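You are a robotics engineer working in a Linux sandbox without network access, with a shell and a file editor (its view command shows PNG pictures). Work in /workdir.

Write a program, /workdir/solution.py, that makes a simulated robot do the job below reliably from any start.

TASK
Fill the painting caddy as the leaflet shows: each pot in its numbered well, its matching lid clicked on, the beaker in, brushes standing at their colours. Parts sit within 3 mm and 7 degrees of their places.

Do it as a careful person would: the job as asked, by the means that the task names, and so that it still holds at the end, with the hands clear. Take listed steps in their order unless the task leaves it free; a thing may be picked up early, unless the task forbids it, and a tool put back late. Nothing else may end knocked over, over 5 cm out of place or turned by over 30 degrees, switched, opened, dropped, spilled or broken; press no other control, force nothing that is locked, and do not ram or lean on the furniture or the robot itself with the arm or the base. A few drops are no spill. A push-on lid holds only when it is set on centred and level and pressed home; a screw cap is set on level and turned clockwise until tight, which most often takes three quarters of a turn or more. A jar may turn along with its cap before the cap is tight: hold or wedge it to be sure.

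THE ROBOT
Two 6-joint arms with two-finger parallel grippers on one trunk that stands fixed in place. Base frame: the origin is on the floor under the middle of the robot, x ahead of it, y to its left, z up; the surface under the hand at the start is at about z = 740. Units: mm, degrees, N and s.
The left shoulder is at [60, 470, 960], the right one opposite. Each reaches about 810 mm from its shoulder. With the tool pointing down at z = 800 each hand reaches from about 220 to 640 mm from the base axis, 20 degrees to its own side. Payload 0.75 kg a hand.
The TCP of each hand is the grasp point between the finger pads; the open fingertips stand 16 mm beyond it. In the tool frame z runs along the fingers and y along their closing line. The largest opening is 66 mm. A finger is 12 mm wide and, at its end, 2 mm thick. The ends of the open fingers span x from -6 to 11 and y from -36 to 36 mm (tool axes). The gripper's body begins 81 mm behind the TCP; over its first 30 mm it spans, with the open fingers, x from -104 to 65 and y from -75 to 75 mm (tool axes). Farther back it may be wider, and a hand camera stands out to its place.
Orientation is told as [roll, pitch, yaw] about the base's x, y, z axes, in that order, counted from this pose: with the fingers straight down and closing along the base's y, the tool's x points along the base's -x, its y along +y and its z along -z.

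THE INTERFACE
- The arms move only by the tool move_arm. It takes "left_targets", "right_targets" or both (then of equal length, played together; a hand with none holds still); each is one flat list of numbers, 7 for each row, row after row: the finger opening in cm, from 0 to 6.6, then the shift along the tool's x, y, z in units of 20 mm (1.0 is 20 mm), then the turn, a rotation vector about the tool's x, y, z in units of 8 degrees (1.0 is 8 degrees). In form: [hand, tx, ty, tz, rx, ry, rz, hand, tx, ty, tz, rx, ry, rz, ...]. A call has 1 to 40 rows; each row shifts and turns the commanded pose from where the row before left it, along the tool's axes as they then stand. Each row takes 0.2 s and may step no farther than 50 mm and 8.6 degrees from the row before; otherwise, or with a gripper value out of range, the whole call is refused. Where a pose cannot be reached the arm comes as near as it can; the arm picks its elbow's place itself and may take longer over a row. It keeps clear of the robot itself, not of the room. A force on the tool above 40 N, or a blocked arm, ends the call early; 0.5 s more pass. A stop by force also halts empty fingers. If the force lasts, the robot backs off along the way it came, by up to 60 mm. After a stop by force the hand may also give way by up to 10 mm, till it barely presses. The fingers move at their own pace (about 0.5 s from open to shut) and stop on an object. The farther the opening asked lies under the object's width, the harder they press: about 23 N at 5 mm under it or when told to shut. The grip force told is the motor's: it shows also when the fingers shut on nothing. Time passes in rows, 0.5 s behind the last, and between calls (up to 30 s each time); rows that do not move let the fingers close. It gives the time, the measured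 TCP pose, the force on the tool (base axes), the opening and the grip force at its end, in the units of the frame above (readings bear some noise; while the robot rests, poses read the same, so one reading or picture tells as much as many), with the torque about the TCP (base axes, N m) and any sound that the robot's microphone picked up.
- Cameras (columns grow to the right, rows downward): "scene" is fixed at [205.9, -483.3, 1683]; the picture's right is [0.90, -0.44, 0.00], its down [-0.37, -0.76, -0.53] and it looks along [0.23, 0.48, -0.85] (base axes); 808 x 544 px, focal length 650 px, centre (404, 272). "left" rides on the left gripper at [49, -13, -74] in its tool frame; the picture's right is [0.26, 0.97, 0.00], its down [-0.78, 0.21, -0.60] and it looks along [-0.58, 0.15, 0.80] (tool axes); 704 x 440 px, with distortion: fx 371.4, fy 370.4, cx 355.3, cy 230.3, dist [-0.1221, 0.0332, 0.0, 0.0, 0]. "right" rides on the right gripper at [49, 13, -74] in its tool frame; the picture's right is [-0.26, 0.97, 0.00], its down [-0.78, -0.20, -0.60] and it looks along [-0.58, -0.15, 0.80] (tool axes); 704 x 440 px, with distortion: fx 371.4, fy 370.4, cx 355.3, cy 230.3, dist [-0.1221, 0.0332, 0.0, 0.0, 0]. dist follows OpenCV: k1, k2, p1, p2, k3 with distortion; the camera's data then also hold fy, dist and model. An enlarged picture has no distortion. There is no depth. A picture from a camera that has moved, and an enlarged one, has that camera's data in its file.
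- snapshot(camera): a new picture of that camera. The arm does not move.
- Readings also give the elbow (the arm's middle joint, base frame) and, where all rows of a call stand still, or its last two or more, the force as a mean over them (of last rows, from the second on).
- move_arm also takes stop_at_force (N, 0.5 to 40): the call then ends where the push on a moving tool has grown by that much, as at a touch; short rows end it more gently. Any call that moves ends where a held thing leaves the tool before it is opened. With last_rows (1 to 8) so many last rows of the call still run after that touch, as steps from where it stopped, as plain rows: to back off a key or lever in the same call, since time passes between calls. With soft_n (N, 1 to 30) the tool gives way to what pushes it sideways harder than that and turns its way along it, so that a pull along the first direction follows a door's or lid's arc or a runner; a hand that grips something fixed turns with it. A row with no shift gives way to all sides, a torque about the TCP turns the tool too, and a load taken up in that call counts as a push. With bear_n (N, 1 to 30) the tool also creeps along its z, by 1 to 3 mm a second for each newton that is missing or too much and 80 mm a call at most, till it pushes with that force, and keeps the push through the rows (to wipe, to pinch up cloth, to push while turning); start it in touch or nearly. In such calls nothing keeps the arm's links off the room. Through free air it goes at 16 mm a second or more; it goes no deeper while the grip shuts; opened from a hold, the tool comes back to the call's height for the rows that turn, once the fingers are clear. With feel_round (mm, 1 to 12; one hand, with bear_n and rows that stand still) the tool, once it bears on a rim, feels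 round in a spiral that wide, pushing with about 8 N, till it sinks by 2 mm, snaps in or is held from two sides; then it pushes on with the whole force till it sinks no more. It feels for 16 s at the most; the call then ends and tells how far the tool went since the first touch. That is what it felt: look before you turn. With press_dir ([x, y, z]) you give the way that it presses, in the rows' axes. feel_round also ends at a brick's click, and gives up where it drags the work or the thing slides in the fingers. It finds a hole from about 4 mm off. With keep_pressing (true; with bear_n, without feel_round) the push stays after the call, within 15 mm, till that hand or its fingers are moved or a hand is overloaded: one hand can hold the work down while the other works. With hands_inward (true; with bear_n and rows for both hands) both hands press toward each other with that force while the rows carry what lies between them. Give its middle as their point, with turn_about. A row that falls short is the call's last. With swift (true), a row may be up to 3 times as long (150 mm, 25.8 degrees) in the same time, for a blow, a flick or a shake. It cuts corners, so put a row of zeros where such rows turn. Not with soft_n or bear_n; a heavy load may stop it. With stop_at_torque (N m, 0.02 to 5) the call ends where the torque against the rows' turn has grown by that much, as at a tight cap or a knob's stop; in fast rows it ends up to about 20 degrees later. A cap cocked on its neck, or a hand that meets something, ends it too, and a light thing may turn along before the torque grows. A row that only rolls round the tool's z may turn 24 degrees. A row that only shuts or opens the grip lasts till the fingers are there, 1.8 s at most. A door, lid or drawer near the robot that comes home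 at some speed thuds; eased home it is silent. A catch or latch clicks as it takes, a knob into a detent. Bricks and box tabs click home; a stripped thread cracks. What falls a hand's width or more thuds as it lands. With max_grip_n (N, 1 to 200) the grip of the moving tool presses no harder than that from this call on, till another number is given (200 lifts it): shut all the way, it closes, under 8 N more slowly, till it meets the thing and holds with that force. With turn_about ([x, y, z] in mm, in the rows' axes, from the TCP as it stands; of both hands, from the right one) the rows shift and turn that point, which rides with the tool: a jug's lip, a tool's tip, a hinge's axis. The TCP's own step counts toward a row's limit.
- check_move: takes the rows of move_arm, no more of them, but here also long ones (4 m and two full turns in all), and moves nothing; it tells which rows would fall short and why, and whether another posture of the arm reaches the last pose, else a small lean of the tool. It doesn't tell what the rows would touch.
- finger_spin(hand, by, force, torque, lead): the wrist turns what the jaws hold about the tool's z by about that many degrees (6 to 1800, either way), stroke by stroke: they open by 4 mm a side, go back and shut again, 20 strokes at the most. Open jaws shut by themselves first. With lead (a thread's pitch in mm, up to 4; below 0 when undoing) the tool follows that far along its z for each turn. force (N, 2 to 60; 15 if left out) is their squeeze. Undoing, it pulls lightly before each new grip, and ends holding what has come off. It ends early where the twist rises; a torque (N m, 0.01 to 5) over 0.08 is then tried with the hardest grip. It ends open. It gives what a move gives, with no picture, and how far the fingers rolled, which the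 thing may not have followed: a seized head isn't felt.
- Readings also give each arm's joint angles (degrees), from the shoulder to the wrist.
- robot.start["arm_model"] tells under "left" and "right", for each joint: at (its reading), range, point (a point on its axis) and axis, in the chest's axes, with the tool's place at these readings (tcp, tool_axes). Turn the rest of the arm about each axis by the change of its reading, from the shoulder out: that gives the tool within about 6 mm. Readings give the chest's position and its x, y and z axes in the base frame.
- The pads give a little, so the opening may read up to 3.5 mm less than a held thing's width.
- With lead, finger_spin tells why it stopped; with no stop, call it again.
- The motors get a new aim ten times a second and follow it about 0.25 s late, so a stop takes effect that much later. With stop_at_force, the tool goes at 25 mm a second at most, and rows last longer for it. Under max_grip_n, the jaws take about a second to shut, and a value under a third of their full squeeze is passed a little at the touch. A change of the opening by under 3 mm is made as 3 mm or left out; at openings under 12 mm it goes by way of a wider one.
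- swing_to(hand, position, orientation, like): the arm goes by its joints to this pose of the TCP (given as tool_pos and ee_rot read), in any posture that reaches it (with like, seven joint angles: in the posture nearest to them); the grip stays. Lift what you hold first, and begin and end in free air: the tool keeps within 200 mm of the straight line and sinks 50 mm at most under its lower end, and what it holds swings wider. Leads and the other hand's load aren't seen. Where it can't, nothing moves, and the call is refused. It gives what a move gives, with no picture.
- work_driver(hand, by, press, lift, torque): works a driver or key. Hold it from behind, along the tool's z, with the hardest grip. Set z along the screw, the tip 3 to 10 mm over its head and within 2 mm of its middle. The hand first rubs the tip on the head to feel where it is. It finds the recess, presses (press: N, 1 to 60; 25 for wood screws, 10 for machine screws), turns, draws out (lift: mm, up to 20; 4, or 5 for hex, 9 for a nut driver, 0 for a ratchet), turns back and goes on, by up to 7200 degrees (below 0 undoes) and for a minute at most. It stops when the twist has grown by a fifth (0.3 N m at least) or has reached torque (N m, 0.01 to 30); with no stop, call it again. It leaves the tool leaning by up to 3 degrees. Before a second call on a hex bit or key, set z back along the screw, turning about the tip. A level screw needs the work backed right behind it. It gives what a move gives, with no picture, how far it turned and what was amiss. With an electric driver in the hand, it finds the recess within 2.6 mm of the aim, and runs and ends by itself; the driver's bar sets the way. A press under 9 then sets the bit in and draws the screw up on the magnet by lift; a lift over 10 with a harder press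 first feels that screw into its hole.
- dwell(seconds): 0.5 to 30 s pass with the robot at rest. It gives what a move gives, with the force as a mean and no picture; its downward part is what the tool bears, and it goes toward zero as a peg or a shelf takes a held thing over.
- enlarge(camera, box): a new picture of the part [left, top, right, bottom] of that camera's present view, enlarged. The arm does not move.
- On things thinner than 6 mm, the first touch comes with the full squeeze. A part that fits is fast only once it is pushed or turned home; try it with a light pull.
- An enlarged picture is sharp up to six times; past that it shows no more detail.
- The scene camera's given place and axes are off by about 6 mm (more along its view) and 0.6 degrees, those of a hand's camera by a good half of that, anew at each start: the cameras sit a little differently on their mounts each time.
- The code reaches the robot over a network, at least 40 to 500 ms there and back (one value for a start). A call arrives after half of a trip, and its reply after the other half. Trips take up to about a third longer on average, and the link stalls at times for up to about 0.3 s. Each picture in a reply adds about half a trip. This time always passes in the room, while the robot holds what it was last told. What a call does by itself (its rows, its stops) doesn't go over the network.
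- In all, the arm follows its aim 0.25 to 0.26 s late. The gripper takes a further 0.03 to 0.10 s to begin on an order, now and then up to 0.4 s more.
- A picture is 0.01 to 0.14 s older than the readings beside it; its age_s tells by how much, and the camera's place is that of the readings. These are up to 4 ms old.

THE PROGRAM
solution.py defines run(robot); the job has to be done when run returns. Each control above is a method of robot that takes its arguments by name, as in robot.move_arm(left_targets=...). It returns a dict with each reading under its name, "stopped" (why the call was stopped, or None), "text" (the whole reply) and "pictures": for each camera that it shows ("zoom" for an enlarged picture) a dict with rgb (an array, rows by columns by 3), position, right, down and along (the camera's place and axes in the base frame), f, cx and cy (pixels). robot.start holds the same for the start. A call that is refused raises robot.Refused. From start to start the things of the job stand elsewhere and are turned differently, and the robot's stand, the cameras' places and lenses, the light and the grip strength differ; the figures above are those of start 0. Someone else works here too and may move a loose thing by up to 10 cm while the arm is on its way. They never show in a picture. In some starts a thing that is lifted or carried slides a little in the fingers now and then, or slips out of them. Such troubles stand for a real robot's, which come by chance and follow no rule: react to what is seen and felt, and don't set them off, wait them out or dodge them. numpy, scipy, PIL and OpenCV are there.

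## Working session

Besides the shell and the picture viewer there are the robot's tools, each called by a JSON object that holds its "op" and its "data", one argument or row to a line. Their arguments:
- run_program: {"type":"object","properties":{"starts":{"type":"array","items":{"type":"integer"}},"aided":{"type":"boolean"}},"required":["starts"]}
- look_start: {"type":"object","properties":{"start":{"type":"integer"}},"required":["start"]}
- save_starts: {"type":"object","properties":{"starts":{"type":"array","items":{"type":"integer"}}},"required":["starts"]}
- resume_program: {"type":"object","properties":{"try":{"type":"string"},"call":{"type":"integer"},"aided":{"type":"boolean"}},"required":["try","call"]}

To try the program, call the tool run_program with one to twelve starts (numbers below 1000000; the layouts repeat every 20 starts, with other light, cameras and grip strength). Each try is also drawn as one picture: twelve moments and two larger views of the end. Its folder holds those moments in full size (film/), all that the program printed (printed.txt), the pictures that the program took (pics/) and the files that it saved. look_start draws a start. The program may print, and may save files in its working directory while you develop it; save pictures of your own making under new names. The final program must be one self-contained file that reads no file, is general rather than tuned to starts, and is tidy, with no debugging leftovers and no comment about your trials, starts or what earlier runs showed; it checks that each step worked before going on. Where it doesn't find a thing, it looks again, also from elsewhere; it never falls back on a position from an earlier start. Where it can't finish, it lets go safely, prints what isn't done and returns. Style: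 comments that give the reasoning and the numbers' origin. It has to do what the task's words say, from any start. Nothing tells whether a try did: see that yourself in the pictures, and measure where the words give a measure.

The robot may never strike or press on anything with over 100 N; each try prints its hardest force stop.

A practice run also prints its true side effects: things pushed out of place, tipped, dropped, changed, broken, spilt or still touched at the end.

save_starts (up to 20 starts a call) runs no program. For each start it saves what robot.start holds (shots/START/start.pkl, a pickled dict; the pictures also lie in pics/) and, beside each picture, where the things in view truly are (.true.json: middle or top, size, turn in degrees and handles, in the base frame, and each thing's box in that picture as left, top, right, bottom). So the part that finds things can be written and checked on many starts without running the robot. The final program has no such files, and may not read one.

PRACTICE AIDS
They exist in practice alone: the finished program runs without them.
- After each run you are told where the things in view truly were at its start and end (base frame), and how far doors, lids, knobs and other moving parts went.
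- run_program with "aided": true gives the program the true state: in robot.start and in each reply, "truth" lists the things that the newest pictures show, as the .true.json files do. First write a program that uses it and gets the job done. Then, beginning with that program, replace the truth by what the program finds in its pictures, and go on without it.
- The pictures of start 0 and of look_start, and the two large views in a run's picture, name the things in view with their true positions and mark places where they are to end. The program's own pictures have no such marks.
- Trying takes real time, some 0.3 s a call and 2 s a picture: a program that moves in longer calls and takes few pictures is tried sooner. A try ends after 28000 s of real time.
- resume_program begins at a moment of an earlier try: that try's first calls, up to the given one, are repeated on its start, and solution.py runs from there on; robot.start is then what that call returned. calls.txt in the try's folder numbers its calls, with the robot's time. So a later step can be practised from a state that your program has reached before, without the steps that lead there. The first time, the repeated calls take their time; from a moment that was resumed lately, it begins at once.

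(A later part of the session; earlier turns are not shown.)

```bash
cd /workdir; cat src/10_geometry.py src/20_arm.py
```

```text
import itertools
import math

import cv2
import numpy as np

cv2.setNumThreads(1)
def log(*a): pass  #D
def mark(*a, **k): pass  #D
def dump(*a): pass  #D

# ---------------------------------------------------------------- geometry
# Lengths are in mm and angles in degrees throughout.

TABLE = 740.0
UP = np.array([0.0, 0.0, 1.0])
DEG = math.pi / 180


def vec(*values):
    return np.array(values, float)


def norm(v):
    return float(np.linalg.norm(v))


def unit(v):
    return v / (np.linalg.norm(v, axis=-1, keepdims=True) + 1e-12)


def cross(a, b):
    return a[..., [1, 2, 0]] * b[..., [2, 0, 1]] - a[..., [2, 0, 1]] * b[..., [1, 2, 0]]


def turn(v):
    """The rotation matrix of a rotation vector."""
    return cv2.Rodrigues(np.asarray(v, float) * DEG)[0]


def turn_vector(R):
    return cv2.Rodrigues(np.ascontiguousarray(R))[0].ravel() / DEG


def rz(a):
    c, s = math.cos(a * DEG), math.sin(a * DEG)
    return np.array([[c, -s, 0], [s, c, 0], [0, 0, 1]])


def ry(a):
    c, s = math.cos(a * DEG), math.sin(a * DEG)
    return np.array([[c, 0, s], [0, 1, 0], [-s, 0, c]])


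def bearing(v):
    return math.degrees(math.atan2(v[1], v[0]))


def wrap(a):
    return (a + 180) % 360 - 180


def angle_between(a, b):
    return math.degrees(math.atan2(norm(cross(a, b)), float(a @ b)))


def aligning(a, b):
    """The shortest turn that takes direction a to direction b."""
    return turn(unit(cross(a, b)) * angle_between(a, b))


def ring(n):
    """n unit vectors round the z axis."""
    a = (np.arange(n) + 0.5) * 2 * math.pi / n
    return np.c_[np.cos(a), np.sin(a), np.zeros(n)]


class Pose:
    """A frame: its origin p and its axes, the columns of R."""

    def __init__(self, p=(0, 0, 0), R=None):
        self.p = np.array(p, float)
        self.R = np.eye(3) if R is None else R

    def __mul__(self, other):
        return Pose(self.out(other.p), self.R @ other.R)

    def out(self, points):
        return np.asarray(points, float) @ self.R.T + self.p

    def into(self, points):
        return (np.asarray(points, float) - self.p) @ self.R

    def inverse(self):
        return Pose(-self.p @ self.R, self.R.T)

    def nudged(self, x):
        """Shifted by x[:3] and turned about its own origin by x[3:], both along the outer axes."""
        return Pose(self.p + x[:3], turn(x[3:]) @ self.R)

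    def minus(self, other):
        return np.r_[self.p - other.p, turn_vector(self.R @ other.R.T)]

    def shifted(self, d):
        return Pose(self.p + d, self.R)

    @property
    def axis(self):
        return self.R[:, 2]


class Trouble(Exception):
    """A step has not worked; the caller may try it afresh."""


class Stall(Trouble):
    """The arm has stopped short of a pose, as it may where its wrist passes through straight."""


# ---------------------------------------------------------------- the arms
# Link lengths and joint ranges are those of robot.start["arm_model"]. Joints are counted as on
# the right arm: waist, shoulder, elbow, forearm roll, wrist pitch, wrist roll.

UPPER_ARM, FOREARM, HAND = vec(60, 0, 300), 300.0, 199.7
JOINT_LOW = vec(-175, -104, 12, -175, -105, -175)     # under 12 the elbow would bend backward
JOINT_HIGH = vec(175, 70, 178, 175, 126, 175)
FINGERS_DOWN = np.diag([-1.0, 1.0, -1.0])
OPEN = 66.0
STIFFNESS = vec(2, 4.3, 4.8, 1, 1.6, 0.5)             # N m a degree, measured by pressing on things


def camera_mount(sign):
    """The nominal hand camera in the tool frame: columns right, down, along."""
    axes = np.array([[-0.2560 * sign, 0.9667, 0], [-0.7757, -0.2053 * sign, -0.5967],
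                     [-0.5769, -0.1528 * sign, 0.8024]]).T
    u, _, v = np.linalg.svd(axes)
    return Pose((48.7, 12.85 * sign, -73.7), u @ v)


def chain(shoulder, q):
    """The tool's pose at joint angles q, each joint's axis, and a point on each axis."""
    waist = rz(q[0])
    forearm = waist @ ry(q[1] + q[2])
    rolled = forearm @ rz(q[3])
    R = rolled @ ry(q[4]) @ rz(q[5])
    elbow = shoulder + waist @ ry(q[1]) @ UPPER_ARM
    wrist = elbow + FOREARM * forearm[:, 2]
    axes = np.array([UP, waist[:, 1], waist[:, 1], forearm[:, 2], rolled[:, 1], R[:, 2]])
    return Pose(wrist + HAND * R[:, 2], R), axes, np.array([shoulder, shoulder, elbow, wrist, wrist, wrist])


def jacobian(point, axes, pivots):
    """Shift of a point (rows 0-2) and turn (rows 3-5) for one degree of each joint."""
    return np.vstack([cross(axes, point - pivots).T * DEG, axes.T])


class Arm:
    """One arm. Its methods deal in true joint angles and poses: readings plus calibrated offsets."""

    def __init__(self, robot, side):
        self.robot, self.side = robot, side
        self.sign = 1 if side == "right" else -1
        self.shoulder = vec(60, -470 * self.sign, 960)
        self.offsets = np.zeros(6)
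        self.mount = camera_mount(self.sign)
        self.opening = OPEN
        self.slip = np.zeros(6)             # the way each joint last moved
        self.band_gain = np.ones(6)
        self.clicked = False
        self.held = None                    # the thing in the fingers
        self.hold = None                    # its pose in the tool frame
        self.read(robot.start)
        self.command = self.q_read - self.droop(self.q_read)[0]

    def read(self, reply):
        """Joint angles are told to 0.1 degree only, a millimetre at the hand: the pose refines them."""
        told = np.array(reply[self.side + "_joint angles"], float)[[0, 1, 3, 4, 5, 6]]
        told[[0, 3, 5]] *= self.sign
        roll, pitch, yaw = reply[self.side + "_ee_rot"]
        pose = Pose(reply[self.side + "_tool_pos"], rz(yaw) @ ry(pitch) @ turn((roll, 0, 0)) @ FINGERS_DOWN)
        tool, axes, pivots = chain(self.shoulder, told)
        J = jacobian(tool.p, axes, pivots)
        self.q_read = told + np.linalg.solve(J.T @ J + np.eye(6), J.T @ pose.minus(tool))
        self.width = reply[self.side + "_grip_width"]
        self.force = np.array(reply.get(self.side + "_mean force", reply[self.side + "_wrist_force"]), float)

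    @property
    def q(self):
        return self.q_read + self.offsets

    def tool(self, q=None):
        return chain(self.shoulder, self.q if q is None else q)[0]

    def eye(self, q=None):
        return self.tool(q) * self.mount

    def has_dropped(self):
        return self.held is not None and self.width < 2 * self.held.shape.radius - 7

    # ---- postures

    def joints(self, pose):
        """Joint angles for a pose of the tool, the elbow up; None if it is out of reach."""
        d = pose.out((0, 0, -HAND)) - self.shoulder
        out, span, upper = norm(d[:2]), norm(d), norm(UPPER_ARM)
        if out < 60 or not 100 < span < upper + FOREARM:
            return None
        line = math.degrees(math.atan2(out, d[2]))
        upper_angle = line - math.degrees(math.acos((span ** 2 + upper ** 2 - FOREARM ** 2) / (2 * span * upper)))
        fore_angle = line + math.degrees(math.acos((span ** 2 + FOREARM ** 2 - upper ** 2) / (2 * span * FOREARM)))
        shoulder = upper_angle - math.degrees(math.atan2(UPPER_ARM[0], UPPER_ARM[2]))
        wrist = (rz(bearing(d)) @ ry(fore_angle)).T @ pose.R
        roll = (bearing(wrist[:, 2]) + 90) % 180 - 90
        wrist = rz(-roll) @ wrist
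        return vec(bearing(d), shoulder, fore_angle - shoulder, roll,
                   bearing(wrist[[2, 0], 2]), bearing(wrist[1, [1, 0]]))

    def posture(self, point, lean, grip=(0, 0, 0), swing=0.0, roll=0.0):
        """Joint angles that put the tool's point `grip` at `point`. The tool leans away from the shoulder
        by `lean`, is turned about the vertical by `swing` and about its own axis by `roll`."""
        R = ry(180 - lean) @ rz(roll)
        d = point - self.shoulder
        aside = math.degrees(math.asin(np.clip((R @ grip)[1] / norm(d[:2]), -1, 1)))
        R = rz(bearing(d) - aside + swing) @ R
        return self.joints(Pose(point - R @ grip, R))

    def raised(self, q, height):
        """Posture q lifted to about that height by the shoulder alone, which is always within reach;
        the wrist keeps the tool's lean."""
        tool = self.tool(q)
        if tool.p[2] >= height:
            return q
        wrist = tool.out((0, 0, -HAND)) - self.shoulder
        high = min(wrist[2] + height - tool.p[2], 0.8 * norm(wrist))
        lifted = rz(bearing(wrist)) @ vec(math.sqrt(norm(wrist) ** 2 - high ** 2), 0, high)
        return self.solve(q, tool.shifted(lifted - wrist), free=0.1)

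    def solve(self, q, goal, grip=(0, 0, 0), free=1.0):
        """Joint angles near q that put the point `grip` where it is with the tool at `goal`, and turn
        the tool as there. With a small `free` the turn about the vertical matters little, as for round
        things; that spares the forearm wide swings where the wrist is nearly straight."""
        q, target = q.copy(), goal.out(grip)
        weight = vec(1, 1, 1, 2, 2, 2 * free)
        roll = q[3]
        for _ in range(25):
            tool, axes, pivots = chain(self.shoulder, q)
            point = tool.out(grip)
            J = jacobian(point, axes, pivots) * weight[:, None]
            error = np.r_[target - point, turn_vector(goal.R @ tool.R.T)] * weight
            H, g = J.T @ J + 1e-3 * np.eye(6), J.T @ error
            H[3, 3] += 0.01
            g[3] += 0.01 * (roll - q[3])
            step = np.linalg.solve(H, g)
            q += step * min(1.0, 12 / (abs(step).max() + 1e-9))
            if abs(step).max() < 0.005:
                break
        return q

    def spare(self, q):
        """How many degrees posture q stays inside the joints' ranges."""
        if q is None:
            return -99.0
        told = q - self.offsets
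        return float(min((told - JOINT_LOW).min(), (JOINT_HIGH - told).min(), (q[2] - JOINT_LOW[2]) / 3))

    def line(self, q, shift, grip=(0, 0, 0), step=6.0):
        """Postures along a straight shift of the tool from posture q, the end included."""
        start, n = self.tool(q), max(1, math.ceil(norm(shift) / step))
        path = []
        for i in range(1, n + 1):
            q = self.solve(q, start.shifted(np.asarray(shift, float) * i / n), grip, free=0.3)
            path.append(q)
        return path

    def sweep(self, q0, q1, step=40.0):
        """Postures from q0 to q1, joint by joint, easing in and out so that a load is not jolted."""
        tools = [self.tool(q0 + (q1 - q0) * t) for t in np.linspace(0, 1, 5)]
        moves = np.array([b.minus(a) for a, b in zip(tools, tools[1:])])
        rows = 4 * max(np.linalg.norm(moves[:, :3], axis=1).max() / step,
                       np.linalg.norm(moves[:, 3:], axis=1).max() / 7.5)
        n = math.ceil(rows) + (2 if rows > 1 else 0)
        pace = np.minimum(1, np.minimum(np.arange(1, n + 1), np.arange(n, 0, -1)) / 3)
        return [q0 + (q1 - q0) * t for t in np.cumsum(pace) / pace.sum()] if n else [q1]

    # ---- driving soft joints

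    def droop(self, q):
        """How far each joint sags beyond its command, and half the width of its friction band.
        Both were measured in slow to-and-fro moves; they grow with the links' level reach."""
        upper = norm(UPPER_ARM) * math.sin((q[1] + 11.3) * DEG)
        fore = FOREARM * math.sin((q[1] + q[2]) * DEG)
        tool, axes, _ = chain(self.shoulder, q)
        hand = HAND * axes @ cross(UP, tool.axis)
        sag = vec(0, 0.0033 * upper + 0.0018 * fore, 0.0017 * fore, 0, 0, 0) + vec(0, 0.0009, 0.0005, 0.003, 0.002, 0) * hand
        band = vec(0.27, 0.27, 0.27, 0.17, 0.15, 0.2) + 0.42 * abs(sag)
        return sag, band * self.band_gain

    def lead(self, q, force, grip):
        """What to add to the commands at posture q for the point `grip` to push with `force`."""
        tool, axes, pivots = chain(self.shoulder, q)
        return jacobian(tool.out(grip), axes, pivots)[:3].T @ force / DEG / 1000 / STIFFNESS

    def follow(self, path, opening=None, touching=False, lead=0.0):
        """Pass through the postures, a row each. A joint trails its command by its friction band,
        so the command leads by as much in the way the joint is going. `lead` adds to every command."""
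        if self.has_dropped():
            raise Trouble(f"the {self.held} has slipped out")
        if opening is not None:
            self.opening = opening
        start, last, commands = self.q_read, self.q_read, []
        for q in path:
            q = q - self.offsets
            sag, band = self.droop(q)
            moving = abs(q - last) > 0.025
            self.slip = np.where(moving, np.sign(q - last), self.slip)
            last = np.where(moving, q, last)
            commands.append(q - sag + band * self.slip + lead)
        self.send(commands + commands[-1:])
        if not touching:
            self.learn(start, self.slip)

    def learn(self, start, slip):
        """Rows are relative, so the command is known only by reckoning. A joint that has just slid lies
        at the edge of its friction band, which tells where its command really is."""
        sag, band = self.droop(self.q_read)
        slid = (self.q_read - start) * slip > 0.08
        miss = self.q_read - sag + band * slip - self.command
        outside = np.sign(miss) * np.maximum(0, abs(self.q_read - sag - self.command) - band - 0.1)
        self.command = self.command + np.where(slid, 0.5 * miss, 0.7 * outside)
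        self.band_gain = np.clip(self.band_gain - 0.08 * slid * np.clip(miss * slip / band, -1, 1), 0.5, 1.6)

    def send(self, commands):
        """Play joint commands as rows within the limits of 50 mm and 8.6 degrees."""
        rows, q = [], self.command
        pose = chain(self.shoulder, q)[0]
        for goal in commands:
            goal = np.clip(goal, JOINT_LOW + 0.3, JOINT_HIGH - 0.3)
            move = chain(self.shoulder, goal)[0].minus(pose)
            n = max(1, math.ceil(max(norm(move[:3]) / 45, norm(move[3:]) / 8)))
            for i in range(1, n + 1):
                there = chain(self.shoulder, q + (goal - q) * i / n)[0]
                rows.append([self.opening / 10, *(pose.into(there.p) / 20), *(turn_vector(pose.R.T @ there.R) / 8)])
                pose = there
            q = goal
        self.command = q
        for i in range(0, len(rows), 40):
            reply = self.robot.move_arm(**{self.side + "_targets": [float(v) for row in rows[i:i + 40] for v in row]})
            self.read(reply)
            self.clicked |= any(sound in str(reply.get("heard")) for sound in ("snap", "click"))
            if reply.get("heard") or reply["stopped"] or "reach" in reply["text"]: log("HEARD", reply.get("heard"), "STOP", reply["stopped"], [l for l in reply["text"].splitlines() if "reach" in l])  #D
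            if reply["stopped"] or "out of reach" in reply["text"]:
                # The robot has set its command back to about where the arm stands.
                self.command = self.q_read - self.droop(self.q_read)[0]
                self.slip = np.zeros(6)
                raise Trouble(reply["stopped"]) if reply["stopped"] else Stall("the arm has stopped short")

    def shift(self, by, grip=(0, 0, 0), step=12.0, **how):
        self.follow(self.line(self.q, by, grip, step), **how)

    def relax(self):
        """Take all push out of the commands, so that the hand does not jump when it lets go."""
        self.send([self.q_read - self.droop(self.q_read)[0]])

    def set_fingers(self, opening):
        """A row that only works the grip lasts till the fingers are there."""
        self.opening = opening
        self.send([self.command])

    def settle(self, q, grip=(0, 0, 0), within=0.7, tries=6, weight=(1, 1, 1)):
        """Trim the point `grip` to where posture q has it; give what is left of the error."""
        goal = self.tool(q)
        for attempt in range(tries + 1):
            tool, axes, pivots = chain(self.shoulder, self.q)
            error = goal.out(grip) - tool.out(grip)
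            tilt = turn_vector(goal.R @ tool.R.T)
            if attempt == tries or (norm(error * weight) < within and norm(tilt[:2]) < 1.2):
                return error
            if norm(tilt[:2]) > 1.0 or norm(error) > 6:
                step = self.solve(self.q, goal, grip, free=0.1) - self.q
            else:
                # The wrist's small joints move in jerks; the three large ones do the fine work.
                J = jacobian(tool.out(grip), axes, pivots)[:3, :3]
                step = np.r_[np.linalg.solve(J.T @ J + 0.3 * np.eye(3), J.T @ error), 0, 0, 0]
            self.creep(step)

    def creep(self, step):
        """A small step: a joint going on its way needs just that step, one turning back crosses its band."""
        start = self.q_read
        sag, band = self.droop(start)
        way = np.where(abs(step) > 0.025, np.sign(step), 0)
        ahead = (self.command + sag - start) * way
        lead = np.where(way == self.slip, np.clip(ahead, band - 0.1, band + 0.3), band - 0.05)
        command = np.where(way != 0, start + step - sag + lead * way, self.command)
        self.slip = np.where(way != 0, way, self.slip)
        self.send([command])
        self.learn(start, way)
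```

```bash
cd /workdir; cat src/30_camera.py src/40_caddy.py src/60_room.py
```

```text
# ---------------------------------------------------------------- pictures

def finger_corners(width, side, back):
    """A finger's section `back` mm behind its tip. It is a wedge, as measured in the hand's pictures."""
    x = (-1.0 - 0.352 * back, 8.8 + 0.203 * back)
    y = (width / 2 + 0.096 * back, width / 2 + 2.2 + 0.425 * back)
    return np.array([[a, side * b, 16 - back] for a in x for b in y])


class View:
    """One picture, with the pose of its camera in the base frame."""

    def __init__(self, picture, pose):
        self.pose = pose
        self.rgb = cv2.GaussianBlur(np.asarray(picture["rgb"], np.float32), (0, 0), 0.8)
        self.size = vec(*self.rgb.shape[1::-1])
        self.focal = vec(picture["f"], picture.get("fy", picture["f"]))
        self.centre = vec(picture["cx"], picture["cy"])
        self.k = np.asarray(picture.get("dist", (0, 0)), float)[:2]
        self.hidden = np.zeros(self.rgb.shape[:2], np.uint8)

    def project(self, points, pose=None):
        c = (pose or self.pose).into(points)
        xy = np.clip(c[..., :2] / np.maximum(c[..., 2:], 1.0), -3, 3)
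        r2 = (xy ** 2).sum(-1, keepdims=True)
        return self.centre + self.focal * xy * (1 + self.k[0] * r2 + self.k[1] * r2 ** 2)

    def sample(self, pixels, image=None, outside=None):
        pixels = np.asarray(pixels, np.float32)
        grid = pixels if pixels.ndim == 3 else pixels.reshape(1, -1, 2)
        mode = cv2.BORDER_REPLICATE if outside is None else cv2.BORDER_CONSTANT
        values = cv2.remap(self.rgb if image is None else image, grid, None, cv2.INTER_LINEAR,
                           borderMode=mode, borderValue=outside or 0)
        return values if pixels.ndim == 3 else values[0]

    def clear(self, pixels):
        """Whether the pixels lie in the picture and are not covered by the hand."""
        return self.sample(pixels, self.hidden, outside=255) == 0

    def colours(self, points):
        """The colours at those of the points that are in sight, and which these are."""
        if not len(points):
            return np.zeros((0, 3)), np.zeros(0, bool)
        pixels = self.project(points)
        shown = self.clear(pixels)
        return self.sample(pixels)[shown], shown

    def hide(self, points, pose=None, margin=3):
        """Cover the hull of some points."""
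        hull = cv2.convexHull(np.round(self.project(points, pose)).astype(np.int32))
        cv2.fillConvexPoly(self.hidden, hull, 255)
        cv2.polylines(self.hidden, [hull], True, 255, 2 * margin)

    def hide_fingers(self, mount, width):
        for side in (1, -1):
            for back in range(0, 70, 10):
                self.hide(np.vstack([finger_corners(width, side, b) for b in (back, back + 10)]), mount)
            # From 50 mm behind the tip the finger widens into its root.
            root = [(x, side * (width / 2 + y), z) for x in (-22, 23) for y in (4, 42) for z in (-37, -62)]
            self.hide(np.array(root, float), mount)

    def plan(self, centre, half, step, pose=None):
        """The picture as seen from above on the level plane through `centre`: colours, what is
        visible, and the point at each cell."""
        x, y = (np.arange(-h, h + step / 2, step) for h in half)
        points = centre + np.stack(np.broadcast_arrays(x[:, None], y[None, :], 0.0), -1)
        pixels = self.project(points, pose)
        ahead = (pose or self.pose).into(points)[..., 2] > 20
        return self.sample(pixels), self.clear(pixels) & ahead, points


def brightness(rgb):
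    return rgb @ np.float32([0.3, 0.5, 0.2])


def darker(profiles):
    """Edge strength where the picture darkens along the profiles, as a share of its brightness."""
    light = brightness(profiles)
    return -2 * np.gradient(light, axis=1) / (light.mean(1, keepdims=True) + 12)


def paler(profiles):
    """Edge strength where the picture turns white along the profiles: its weakest channel rises."""
    return 2 * np.gradient(profiles.min(2), axis=1) / (profiles.max(2).mean(1, keepdims=True) + 12)


def changing(profiles):
    """Edge strength for any change of colour."""
    return 1.3 * np.linalg.norm(np.gradient(profiles, axis=1), axis=2) / (profiles.max(2).mean(1, keepdims=True) + 12)


def find_edges(view, pixels, normals, reach, strength):
    """The best edge within `reach` pixels along each normal: found or not, and its pixel."""
    s = np.arange(-reach - 0.5, reach + 0.75, 0.5)
    along = pixels[:, None] + s[None, :, None] * normals[:, None]
    edge = strength(view.sample(along))
    peak = (edge[:, 1:-1] >= edge[:, :-2]) & (edge[:, 1:-1] >= edge[:, 2:])
    score = edge[:, 1:-1] * peak * view.clear(along)[:, 1:-1] * np.exp(-0.5 * (s[1:-1] / reach) ** 2)
    k, i = score.argmax(1) + 1, np.arange(len(pixels))
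    a, b, c = edge[i, k - 1], edge[i, k], edge[i, k + 1]
    offset = s[k] + 0.25 * np.clip((a - c) / np.minimum(a - 2 * b + c, -1e-6), -2, 2)
    return score.max(1) > 0.02, pixels + offset[:, None] * normals


class Fit:
    """A pose fitted to edges: how many of the model's visible points agree, and the information matrix."""

    def __init__(self, pose, agree, visible, information):
        self.pose, self.agree, self.visible, self.information = pose, agree, visible, information
        self.share = agree / max(visible, 1)


def fit_edges(views, pose, outline, spread, reaches, prior=None):
    """Fit a body's pose to its edges in the views.

    outline(pose, view) gives edge points and tangents in the base frame and the kind of edge to look
    for; seen from the camera, the body's inside is left of the tangent. `spread` is how far the pose is
    expected to be from `prior` (shift and turn along the base axes)."""
    prior, hold = prior or pose, np.diag(1 / np.asarray(spread, float) ** 2)
    agree, visible, information = 0, 0, np.zeros((6, 6))
    for reach in reaches:
        matches, visible = [], 0
        for view in views:
            points, tangents, strength = outline(pose, view)
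            pixels = view.project(points)
            normals = unit(view.project(points + 0.1 * tangents) - pixels)[:, ::-1] * (1, -1)
            shown = view.clear(pixels) & (view.pose.into(points)[:, 2] > 15)
            # Where both sides are burnt out to white, no edge can show.
            shown &= np.min([view.sample(pixels + s * normals).min(1) for s in (-2.5, 0, 2.5)], 0) < 232
            found, at = find_edges(view, pixels, normals, reach, strength)
            visible += int(shown.sum())
            found &= shown
            matches.append((view, pose.into(points[found]), at[found], normals[found]))
        if sum(len(m[1]) for m in matches) < 8:
            return Fit(pose, 0, visible, np.zeros((6, 6)))
        for _ in range(3):
            misses, slopes = [], []
            for view, body, at, normals in matches:
                points = pose.out(body)
                pixels = view.project(points)
                slope = np.stack([((view.project(points + 0.01 * e) - pixels) * normals).sum(1) * 100
                                  for e in np.eye(3)], 1)
                misses.append(((at - pixels) * normals).sum(1))
                slopes.append(np.c_[slope, cross(points - pose.p, slope) * DEG])
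            miss, J = np.concatenate(misses), np.vstack(slopes)
            # Edges are found to about 0.3 pixel, but neighbours share their errors: count each as 1.
            weight = 1 / (1 + (miss / max(0.5, reach / 4)) ** 2)
            information = (J.T * weight) @ J
            pose = pose.nudged(np.linalg.solve(information + hold, J.T @ (weight * miss) + hold @ prior.minus(pose)))
        agree = int((abs(miss) < 1.0).sum())
    return Fit(pose, agree, visible, information)


def finger_outline(width):
    """The three edges of each finger that stand out against the background, in the tool frame."""
    points, tangents = [], []
    for side in (1, -1):
        tip, mid, far = (finger_corners(width, side, back) for back in (0, 22, 40))
        for a, b, n in ((mid[3], tip[3], 12), (tip[2], tip[0], 6), (tip[0], far[0], 12)):
            points.append(a + np.linspace(0.12, 0.88, n)[:, None] * (b - a))
            tangents.append(np.tile(unit(b - a) * side, (n, 1)))
    points, tangents = np.vstack(points), np.vstack(tangents)
    return lambda pose, view: (pose.out(points), tangents @ pose.R.T, darker)


# ---------------------------------------------------------------- the caddy
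# Its frame lies on the table under its middle: x runs from well 1 to well 4, y from the row 5-8 to the
# row 1-4. All sizes were measured in enlarged pictures.

PLATE = vec(160, 75, 30)                    # half length, half width, height
BLOCK_LOW, BLOCK_HIGH = vec(72, 22, 30), vec(160, 70, 48)
WELLS = [vec(-128 + 56 * i, y, PLATE[2]) for y in (42, -26) for i in range(4)]
BEAKER_WELL = vec(116, -30, PLATE[2])
HOLES = [vec(86 + 30 * i, 52, BLOCK_HIGH[2]) for i in range(3)]
DOTS = [hole - (0, 19, 0) for hole in HOLES]
WELL_DEPTH, HOLE_DEPTH = 14.0, 32.0        # as felt
WELL_RADIUS, BEAKER_WELL_RADIUS, HOLE_RADIUS, DOT_RADIUS = 16.5, 24.5, 4.8, 6.9


def caddy_edges(eye):
    """The caddy's edges as seen from `eye`, in its frame: points, tangents, and which are painted dots."""
    points, tangents, dots = [], [], []

    def circle(centre, radius, chamfer, depth, n):
        # The dark inside begins at the chamfer's lower edge, unless its upper edge hides that.
        out = ring(n)
        upper = centre + (radius + chamfer) * out
        hides = ((eye - upper) * out).sum(1) * depth > (eye - upper)[:, 2] * chamfer
        points.append(np.where(hides[:, None], upper, centre + radius * out - depth * UP))
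        tangents.append(cross(UP, out))
        dots.extend([depth == 0] * n)

    def border(corners, z):
        for a, b in zip(corners, corners[1:]):
            a, b = vec(*a, z), vec(*b, z)
            n = int(norm(b - a) / 5)
            points.append(a + (np.arange(n)[:, None] + 0.5) / n * (b - a))
            tangents.append(np.tile(unit(b - a), (n, 1)))
            dots.extend([False] * n)

    for well in WELLS:
        circle(well, WELL_RADIUS, 0.85, 1.25, 28)
    circle(BEAKER_WELL, BEAKER_WELL_RADIUS, 0.9, 1.25, 40)
    for hole, dot in zip(HOLES, DOTS):
        circle(hole, HOLE_RADIUS, 1.4, 1.4, 12)
        circle(dot, DOT_RADIUS, 0, 0, 14)
    (x, y, z), (x0, y0, _), (x1, y1, z1) = PLATE, BLOCK_LOW, BLOCK_HIGH
    border([(x, y0), (x, -y), (-x, -y), (-x, y), (x0, y)], z)
    border([(x0, y0), (x0, y1), (x1, y1), (x1, y0), (x0, y0)], z1)
    return np.vstack(points), np.vstack(tangents), np.array(dots)


def behind_block(points, eye):
    """Whether the line of sight to each point passes through the brush block."""
    d = eye - points
    d[abs(d) < 1e-6] = 1e-6
    t = np.stack([(BLOCK_LOW + 0.3 - points) / d, (BLOCK_HIGH - (0.3, 0.3, 2.0) - points) / d])
    return np.maximum(t.min(0).max(1), 0) < t.max(0).min(1)


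def behind_cylinder(points, eye, foot, radius, height):
    """Whether the line of sight to each point passes through an upright cylinder."""
    d, c = eye - points, foot - points
    rise = np.maximum(d[:, 2], 1e-3)
    nearest = (c[:, :2] * d[:, :2]).sum(1) / ((d[:, :2] ** 2).sum(1) + 1e-9)
    low, high = np.maximum(c[:, 2] / rise, 0), np.minimum((c[:, 2] + height) / rise, 1)
    t = np.clip(nearest, low, np.maximum(low, high))
    return (high > low) & (np.linalg.norm(t[:, None] * d[:, :2] - c[:, :2], axis=1) < radius)


def caddy_outline(covers=()):
    """The caddy's outline for fit_edges, less what the upright cylinders `covers` hide."""
    def outline(pose, view):
        eye = pose.into(view.pose.p)
        points, tangents, dots = caddy_edges(eye)
        shown = ~behind_block(points, eye)
        points = pose.out(points)
        for foot, radius, height in covers:
            shown &= ~behind_cylinder(points, view.pose.p, foot, radius + 1.5, height + 1)
        dots = dots[shown, None]
        return points[shown], tangents[shown] @ pose.R.T, lambda p: np.where(dots, changing(p), darker(p))
    return outline


def search_caddy(view, near, doubt, covers=()):
    """Find the caddy within 140 mm and 36 degrees of the pose `near`. The camera may be tilted by
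    `doubt` degrees more or less than it is thought to be."""
    step, guesses = 2.5, []
    points, tangents, dots = caddy_edges(vec(0, 0, 1e4))
    flat = ~dots & (points[:, 2] < PLATE[2] + 1)
    points, inward = points[flat], cross(UP, tangents[flat])
    tilts = [(a, b, 0) for a in (-doubt, 0, doubt) for b in (-doubt, 0, doubt)] if doubt else [(0, 0, 0)]
    for tilt, rise in itertools.product(tilts, (-10, 10) if doubt else (0,)):
        eye = view.pose.nudged(vec(0, 0, rise, *tilt))
        rgb, seen, cells = view.plan(near.p + PLATE[2] * UP, (320, 320), step, eye)
        light = cv2.GaussianBlur(np.log(brightness(rgb) + 12), (0, 0), 1.3)
        slope = np.dstack(np.gradient(light))
        slope *= (cv2.erode(seen.astype(np.uint8), np.ones((5, 5))) / (np.linalg.norm(slope, axis=2) + 0.04))[..., None]
        for yaw in bearing(near.R[:, 0]) + np.arange(-36, 37, 4):
            pattern = np.zeros((145, 145, 2), np.float32)
            cell = np.round((points @ rz(yaw).T)[:, :2] / step).astype(int) + 72
            pattern[cell[:, 0], cell[:, 1]] = -(inward @ rz(yaw).T)[:, :2]
            _, best, _, (j, i) = cv2.minMaxLoc(cv2.matchTemplate(slope.astype(np.float32), pattern, cv2.TM_CCORR))
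            found = Pose(cells[i + 72, j + 72] - PLATE[2] * UP, rz(yaw))
            guesses.append((best, view.pose * eye.inverse() * found))
    guesses.sort(key=lambda g: -g[0])
    fits = [fit_edges([view], pose, caddy_outline(covers), (30, 30, 30, 5, 5, 5), (10, 8, 6, 4, 3, 2))
            for _, pose in guesses[:8]]
    return max(fits, key=lambda f: f.agree)


# ---------------------------------------------------------------- self-calibration

class Calibration:
    """The readings are some degrees off, nearly all of it by a fixed offset in each joint and in each
    camera's mount. The caddy is a body of known shape, so every picture of it measures the camera's true
    pose. All such pictures together give the offsets, the mounts and the caddy's place by least squares.

    Unknowns: for each arm 6 joint offsets and 6 for the mount; then x, y, z and turn of the caddy for
    each spell in which it has stood still."""

    # Expected sizes of the offsets, and of the mount's shift and turn (the task's figures).
    ARM_SPREAD = vec(1.5, 1.5, 2, 3, 3, 3, 3, 3, 4, 0.3, 0.3, 0.3)
    # What fixed offsets do not explain of a camera's pose: play and flex.
    POSE_NOISE = vec(0.45, 0.45, 0.45, 0.08, 0.08, 0.08)

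    def __init__(self, arms):
        self.arms, self.sights, self.finger_sights = arms, [], []
        self.x = np.zeros(12 * len(arms))

    @property
    def caddy(self):
        return self.caddy_at(len(self.x) - 4)

    def caddy_at(self, k):
        return Pose(self.x[k:k + 3], rz(self.x[k + 3]))

    def caddy_moved(self, pose):
        self.x = np.r_[self.x, pose.p[:2], TABLE, bearing(pose.R[:, 0])]

    def add_fingers(self, arm, fit):
        """`fit` is the tool's pose as the camera shows it, with the camera at arm.mount."""
        self.finger_sights.append((arm, fit.pose.inverse() * arm.mount, self.as_camera(fit, arm.mount)))
        self.adjust()

    def add_caddy(self, arm, view, fit):
        spread = np.linalg.inv(self.as_camera(fit, view.pose) + 1e-6 * np.eye(6)) + np.diag(self.POSE_NOISE ** 2)
        self.sights.append((arm, arm.q_read, len(self.x) - 4, fit.pose.inverse() * view.pose, np.linalg.inv(spread)))
        self.adjust()

    @staticmethod
    def as_camera(fit, camera):
        """The information on a body's pose, restated for the pose of the camera that sees it."""
        A = np.eye(6)
        A[:3, 3:] = cross(np.eye(3), fit.pose.p - camera.p).T * DEG
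        return A.T @ fit.information @ A

    def adjust(self):
        for _ in range(3):
            n, x = len(self.x), self.x
            spread = np.r_[np.tile(self.ARM_SPREAD, len(self.arms)), np.tile((1e3, 1e3, 0.3, 1e3), n // 4)][:n]
            usual = np.where(spread > 100, x, np.where(np.arange(n) < 12 * len(self.arms), 0, TABLE))
            H, g = np.diag(spread ** -2.0), (usual - x) / spread ** 2

            def add(J, miss, information):
                information = information / (1 + miss @ information @ miss / 25)     # outliers count less
                H[:] += J.T @ information @ J
                g[:] += J.T @ information @ miss

            for arm, mount, information in self.finger_sights:
                k, J = 12 * self.arms.index(arm), np.zeros((6, n))
                J[:, k + 6:k + 12] = np.eye(6)
                add(J, mount.minus(arm.mount), information)
            for arm, q_read, spell, seen, information in self.sights:
                k, J = 12 * self.arms.index(arm), np.zeros((6, n))
                tool, axes, pivots = chain(arm.shoulder, q_read + arm.offsets)
                eye, caddy = tool * arm.mount, self.caddy_at(spell)
                J[:, k:k + 6] = jacobian(eye.p, axes, pivots)
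                J[:3, k + 6:k + 9] = J[3:, k + 9:k + 12] = tool.R
                J[:3, spell:spell + 3] = -np.eye(3)
                J[:, spell + 3] = -np.r_[cross(UP, eye.p - caddy.p) * DEG, UP]
                add(J, (caddy * seen).minus(eye), information)
            self.x = x + np.linalg.solve(H, g)
            for k, arm in enumerate(self.arms):
                arm.offsets = self.x[12 * k:12 * k + 6]
                arm.mount = camera_mount(arm.sign).nudged(self.x[12 * k + 6:12 * k + 12])



# ---------------------------------------------------------------- keeping clear

def hand_points(arm, opening):
    """Points on the outside of the hand, in the tool frame; the first 32 are on the slim part of the fingers."""
    points = [finger_corners(opening, side, back) for back in (0, 9, 19, 30, 40, 50) for side in (1, -1)]
    points.append([(x, side * (opening / 2 + y), z) for x in (-22, 23) for y in (6, 42) for z in (-37, -62)
                   for side in (1, -1)])
    points.append([(x, y, -81) for x in (-25, 25) for y in range(-75, 76, 15)])                    # the rail
    points.append([(x, 13 * arm.sign + y, z) for x, z in ((42, -62), (57, -69), (66, -82), (55, -110))
                   for y in (-10, 0, 10)])                                                         # the camera
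    points.append([(x, y, z) for x in (-45, -65, -85, -104) for y in (-22, 0, 22) for z in (-81, -111)])  # a box
    points.append([(x, y, z) for x in (-35, 35) for y in (-35, 0, 35) for z in (-140, -200)])      # the wrist
    return np.vstack(points).astype(float)


def body_points(shape):
    if shape is BRUSH:
        return np.vstack([ring(4) * np.interp(s, BRUSH.ALONG, BRUSH.RADII) + s * UP for s in range(0, 161, 10)])
    return np.vstack([ring(12) * shape.radius + z * UP for z in (0, shape.height)] + [vec(0, 0, 0)])


class Room:
    """What stands on the table, as upright cylinders (foot, radius, height) and boxes (frame, low, high)."""

    def __init__(self, cylinders, boxes):
        self.cylinders, self.boxes = cylinders, boxes

    def gap(self, points, table=True):
        """How far the nearest of the points is from anything; below 0 it is inside."""
        gap = points[:, 2].min() - TABLE if table else 999.0
        for foot, radius, height in self.cylinders:
            d = points - foot
            gap = min(gap, np.maximum(np.hypot(d[:, 0], d[:, 1]) - radius, d[:, 2] - height).min())
        for frame, low, high in self.boxes:
            d = frame.into(points)
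            gap = min(gap, np.maximum((low - d)[:, :2].max(1), (d - high).max(1)).min())
        return float(gap)

    def gap_along(self, arm, path, points):
        """The least gap of points that ride with the tool along a path of postures."""
        path = path[:1] + [a + (b - a) * t for a, b in zip(path, path[1:]) for t in (1 / 3, 2 / 3, 1)]
        return self.gap(np.vstack([arm.tool(q).out(points) for q in path]))


def caddy_boxes(caddy):
    return [(caddy, -PLATE, PLATE), (caddy, BLOCK_LOW, BLOCK_HIGH)]
```

```bash
cd /workdir; cat src/70_cell.py
```

```text
# ---------------------------------------------------------------- looking and moving about

class Cell:
    """The robot and what it knows of the table."""

    def __init__(self, robot):
        self.robot = robot
        self.left, self.right = self.arms = [Arm(robot, "left"), Arm(robot, "right")]
        self.calibration = Calibration(self.arms)
        self.caddy = None
        self.rack = {}          # a box round each brush's slot
        self.parked = set()
        self.pots = [Thing(POT, paint, well - WELL_DEPTH * UP) for paint, well in zip(PAINTS, WELLS)]
        self.lids = [Thing(LID, pot.colour, pot.place + 28 * UP) for pot in self.pots]      # on the pot's shoulder
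        self.beaker = Thing(BEAKER, "white", BEAKER_WELL - WELL_DEPTH * UP)
        self.brushes = [Thing(BRUSH, colour, hole - HOLE_DEPTH * UP) for colour, hole in zip(HANDLES, HOLES)]
        self.things = self.pots + self.lids + [self.beaker] + self.brushes                  # the leaflet's order

    # ---- what is where

    def cylinders(self, without=()):
        standing = []
        for thing in self.things:
            if thing in without or any(arm.held is thing for arm in self.arms):
                continue
            if thing.placed:
                standing.append((self.caddy.out(thing.place), thing.shape.radius, thing.shape.height))
            elif thing.pose and thing.shape is not BRUSH:
                standing.append((thing.pose.p, thing.shape.radius, thing.shape.height))
        return standing

    def room(self, without=(), rack=True):
        boxes = (caddy_boxes(self.caddy) if self.caddy else []) + (list(self.rack.values()) if rack else [])
        for brush in self.brushes:
            if brush.pose and not brush.placed and brush not in without and self.right.held is not brush:
                frame = Pose(brush.pose.p, rz(bearing(brush.pose.axis)))
                boxes.append((frame, vec(0, -7, 0), vec(160, 7, 7)))
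        return Room(self.cylinders(without), boxes)

    # ---- moving

    def travel(self, arm, goal, opening=None, step=40.0, beside=False):
        """Go to a posture through free air. The other arm makes room unless it works `beside`."""
        other = self.arms[arm is self.left]
        if not beside and other not in self.parked:
            self.park(other)
        self.parked.discard(arm)
        for tries_left in (2, 1, 0):
            try:
                return arm.follow(self.route(arm, goal, step), opening)
            except Stall:
                if not tries_left:
                    raise

    def route(self, arm, goal, step):
        """The lowest way to a posture that keeps the hand and its load 14 mm clear, else the clearest."""
        points = hand_points(arm, arm.width if arm.held else OPEN)
        if arm.held:
            points = np.vstack([points, arm.hold.out(body_points(arm.held.shape))])
        room, best, enough = self.room(), (-math.inf, []), 14
        if norm(arm.tool(goal).p - arm.tool().p) < 60:      # a short way need be no clearer than its ends
            enough = min(enough, *(room.gap_along(arm, [q], points) - 1 for q in (arm.q, goal)))
        for height in (0, 800, 820, 840, 860, 885, 910, 950, 1000, 1050):
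            stops = [arm.q, arm.raised(arm.q, height), arm.raised(goal, height), goal]
            legs = [arm.sweep(a, b, step) if abs(a - b).max() > 0.01 else [] for a, b in zip(stops, stops[1:])]
            gap = room.gap_along(arm, stops[1:2] + legs[1], points)
            if gap > best[0]:
                best = (gap, legs[0] + legs[1] + legs[2])
            if gap >= enough:
                break
        return best[1] or [goal]

    def park(self, arm):
        """Above the arm's own corner of the table, out of the other one's way."""
        if arm not in self.parked:
            self.travel(arm, arm.posture(vec(330, -430 * arm.sign, 960), 10), beside=True)
            self.parked.add(arm)

    # ---- looking

    def look(self, arm):
        view = View(self.robot.snapshot(camera=arm.side)["pictures"][arm.side], arm.eye())
        view.hide_fingers(arm.mount, arm.width)
        mark(self, arm)  #D
        return view

    def look_at(self, arm, point, distance, lean=0, roll=0, swing=0):
        """A picture with `point` just above the gap between the fingertips; from farther off or with more
        lean if need be."""
        room, hand = self.room(), hand_points(arm, OPEN)
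        if arm.held:
            hand = np.vstack([hand, arm.hold.out(body_points(arm.held.shape))])
        for more, lean in itertools.product(range(0, 200, 25), range(lean, 75, 3)):
            q = arm.posture(point, lean, arm.mount.out(unit(vec(0, -0.25, 1)) * (distance + more)), swing, roll)
            if arm.spare(q) > 2 and arm.tool(q).p[2] > TABLE + 105 and room.gap_along(arm, [q], hand) > 20:
                self.travel(arm, q, None if arm.held else OPEN)
                view = self.look(arm)
                if arm.held:
                    view.hide((arm.tool() * arm.hold).out(body_points(arm.held.shape)), margin=10)
                return view
        raise Trouble("no view of that place is within reach")

    def match_caddy(self, view):
        fit = fit_edges([view], self.caddy, caddy_outline(self.cylinders()), (2, 2, 1, 0.3, 0.3, 0.4), (10, 7, 5, 3, 2))
        log("  caddy_in", fit.agree, fit.visible, fit.pose.minus(self.caddy))  #D
        return fit

    def caddy_in(self, view):
        """The caddy's pose as this very picture has it, if it stands where it did; else None. What is
        measured against it is free of the arm's errors."""
        fit = self.match_caddy(view)
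        return fit.pose if fit.agree > 25 and fit.share > 0.7 else None

    def find_caddy(self, view, near, doubt):
        """Fit the caddy where it is expected, else search for it; None if it is not in the picture."""
        covers = self.cylinders()
        fit = fit_edges([view], near, caddy_outline(covers), (10, 10, 10, 3, 3, 3), (14, 10, 6, 4, 3, 2))
        if fit.share < 0.75:
            fit = search_caddy(view, near, doubt, [cover for cover in covers if cover[0][2] < TABLE + 5])
        log("caddy", fit.agree, fit.visible, fit.pose.minus(near))  #D
        return fit if fit.share > 0.65 and fit.agree > 100 else None

    def calibrate(self):
        """Each camera looks at its own fingers, and then at the caddy with every joint in a new place."""
        for arm in self.arms:
            self.park(arm)
        for arm in self.arms:
            for _ in range(3):
                view = View(self.robot.snapshot(camera=arm.side)["pictures"][arm.side], arm.mount)
                fit = fit_edges([view], Pose(), finger_outline(arm.width), (4, 4, 4, 0.2, 0.2, 0.2), (40, 30, 20, 10, 5, 3))
                log("fingers", fit.agree, fit.visible)  #D
                if fit.share > 0.8:
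                    self.calibration.add_fingers(arm, fit)
                    break
                self.look_at(arm, vec(450, -300 * arm.sign, TABLE), 300)
            if not self.caddy:
                self.discover_caddy(arm)
            sights = 0
            for lean, roll, distance in ((5, 0, 380), (-5, 0, 260), (35, -70, 330), (45, 140, 330), (30, 0, 230)):
                view = self.look_at(arm, self.caddy.out((40 * arm.sign, 0, PLATE[2])), distance, lean, roll * arm.sign)
                fit = self.find_caddy(view, self.caddy, 4)
                if fit:
                    self.calibration.add_caddy(arm, view, fit)
                    self.caddy = self.calibration.caddy
                    sights += 1
            if sights < 3:
                raise Trouble(f"the {arm.side} camera has not seen the caddy well enough")
        log(self.calibration.x)  #D

    def discover_caddy(self, arm):
        """Search the middle of the table, and then to either side of it."""
        for x, y in ((560, 60), (560, 220), (560, -100), (430, 60)):
            near = Pose((x, y, TABLE), rz(-90))
            view = self.look_at(arm, near.out((-40, 0, PLATE[2])), 400, 15)
            fit = self.find_caddy(view, near, 4)
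            if fit:
                self.calibration.caddy_moved(fit.pose)
                self.calibration.add_caddy(arm, view, fit)
                self.caddy = self.calibration.caddy
                return
        raise Trouble("the caddy is not to be seen")

    def refind_caddy(self, arm, near):
        """Measure the caddy's place afresh, after it has been moved."""
        for lean, distance in ((10, 330), (30, 400), (0, 420)):
            view = self.look_at(arm, near.out((20 * arm.sign, 0, PLATE[2])), distance, lean)
            fit = self.find_caddy(view, near, 0)
            if fit:
                self.calibration.caddy_moved(fit.pose)
                self.calibration.add_caddy(arm, view, fit)
                self.caddy = self.calibration.caddy
                return
        raise Trouble("the caddy is not to be seen")

    def read_dots(self):
        """Give each brush the hole behind the dot of its colour, and put them in order from the left."""
        for distance, lean in ((260, 10), (330, 25), (220, 30)):
            view = self.look_at(self.right, self.caddy.out(DOTS[1]), distance, lean)
            caddy = self.caddy_in(view)
            if caddy:
                dots = [view.colours(caddy.out(dot + 3 * ring(8)))[0] for dot in DOTS]
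                colours = [handle_of(np.median(dot, 0)) if len(dot) else None for dot in dots]
                log("dots", colours, [hue_saturation_value(np.median(dot, 0)) for dot in dots])  #D
                if set(colours) == set(HANDLES):
                    for brush, colour in zip(self.brushes, colours):
                        brush.colour = colour
                    return
        raise Trouble("the dots at the brush holes cannot be read")

    def notice(self, view, things, centre, half):
        """Note where those of the things are that the picture shows near `centre`; give them."""
        sights = []
        for shape in {thing.shape for thing in things} - {BRUSH}:
            for colour, fit in spot_round(view, shape, centre, half):
                sights += [(thing, fit) for thing in things if (thing.shape, thing.colour) == (shape, colour)]
        brushes = [thing for thing in things if thing.shape is BRUSH]
        if brushes and view.pose.p[1] < 150:
            for colour, fit in spot_brushes(view, centre + brushes[0].lies_at * UP, half):
                sights += [(brush, fit) for brush in brushes if brush.colour == colour]
        noticed = []
        for thing, fit in sorted(sights, key=lambda sight: -sight[1].share):
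            top = fit.pose.out((0, 0, 0 if thing.shape is BRUSH else thing.shape.height))
            sight = view.pose.p - top
            over_plate = self.caddy.into(top + sight * max(0, TABLE + PLATE[2] - top[2]) / sight[2])
            # A well is a circle too, and at a shallow angle so is many a thing.
            if thing in noticed or (abs(over_plate[:2]) < PLATE[:2]).all() or unit(sight)[2] < 0.42:
                continue
            same = thing.pose and norm(fit.pose.p - thing.pose.p) < 12
            if not thing.pose or (norm(sight) < thing.seen_from if same else fit.share > thing.match - 0.03):
                log("  seen", thing, fit.pose.p, fit.agree, fit.visible, round(norm(sight)), "" if not thing.pose else fit.pose.p - thing.pose.p)  #D
                for other in self.loose():
                    if other.shape is thing.shape and other.pose and norm(other.pose.p - fit.pose.p) < 12:
                        other.pose = None       # it has been moved, or mistaken for this one
                thing.pose, thing.seen_from, thing.match = fit.pose, norm(sight), fit.share
                if thing in self.rack:
                    racked = Room([], self.rack.values()).gap(fit.pose.out([(0, 0, 70)]) - 20 * UP, table=False) < 0
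                    thing.lies_at = RACK_HEIGHT if racked else BRUSH.radius
            noticed.append(thing)
        for lid, pot in itertools.product(self.lids, self.pots):
            # From straight above and in a glare, a pot can pass for a lid.
            if lid.pose and pot.pose and not pot.placed and norm(lid.pose.p - pot.pose.p) < 26:
                lid.pose = None
        return noticed

    def loose(self):
        return [thing for thing in self.things if not thing.placed and all(arm.held is not thing for arm in self.arms)]

    def survey(self, wanted=None):
        """Look over the table: from a few places, and from more while a wanted thing is missing."""
        usual = [(self.left, p) for p in ((390, 470), (600, 470), (610, 280), (400, 240))] + \
                [(self.right, p) for p in ((400, -60), (610, -140), (590, -350), (380, -330))]
        more = [(self.right, p) for p in ((480, -230), (470, -470), (700, -250), (320, -180), (520, -40))] + \
               [(self.left, p) for p in ((500, 360), (490, 570), (700, 380), (650, 150), (320, 350), (350, 80))]
        for n, (arm, (x, y)) in enumerate(usual + more):
            missing = [thing for thing in wanted or self.loose() if not thing.pose]
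            if not missing and (wanted or n >= len(usual)):
                break
            view = self.look_at(arm, vec(x, y, TABLE), 370, -5)
            self.notice(view, self.loose(), vec(x + 50, y, TABLE), 270)
        for brush in self.brushes:
            if brush.pose and brush not in self.rack:
                # The rack reaches 22 mm to either side of each brush, from 12 to 133 mm along it.
                self.rack[brush] = (Pose(brush.pose.p, rz(bearing(brush.pose.axis))), vec(10, -24, 0), vec(135, 24, 3))
```

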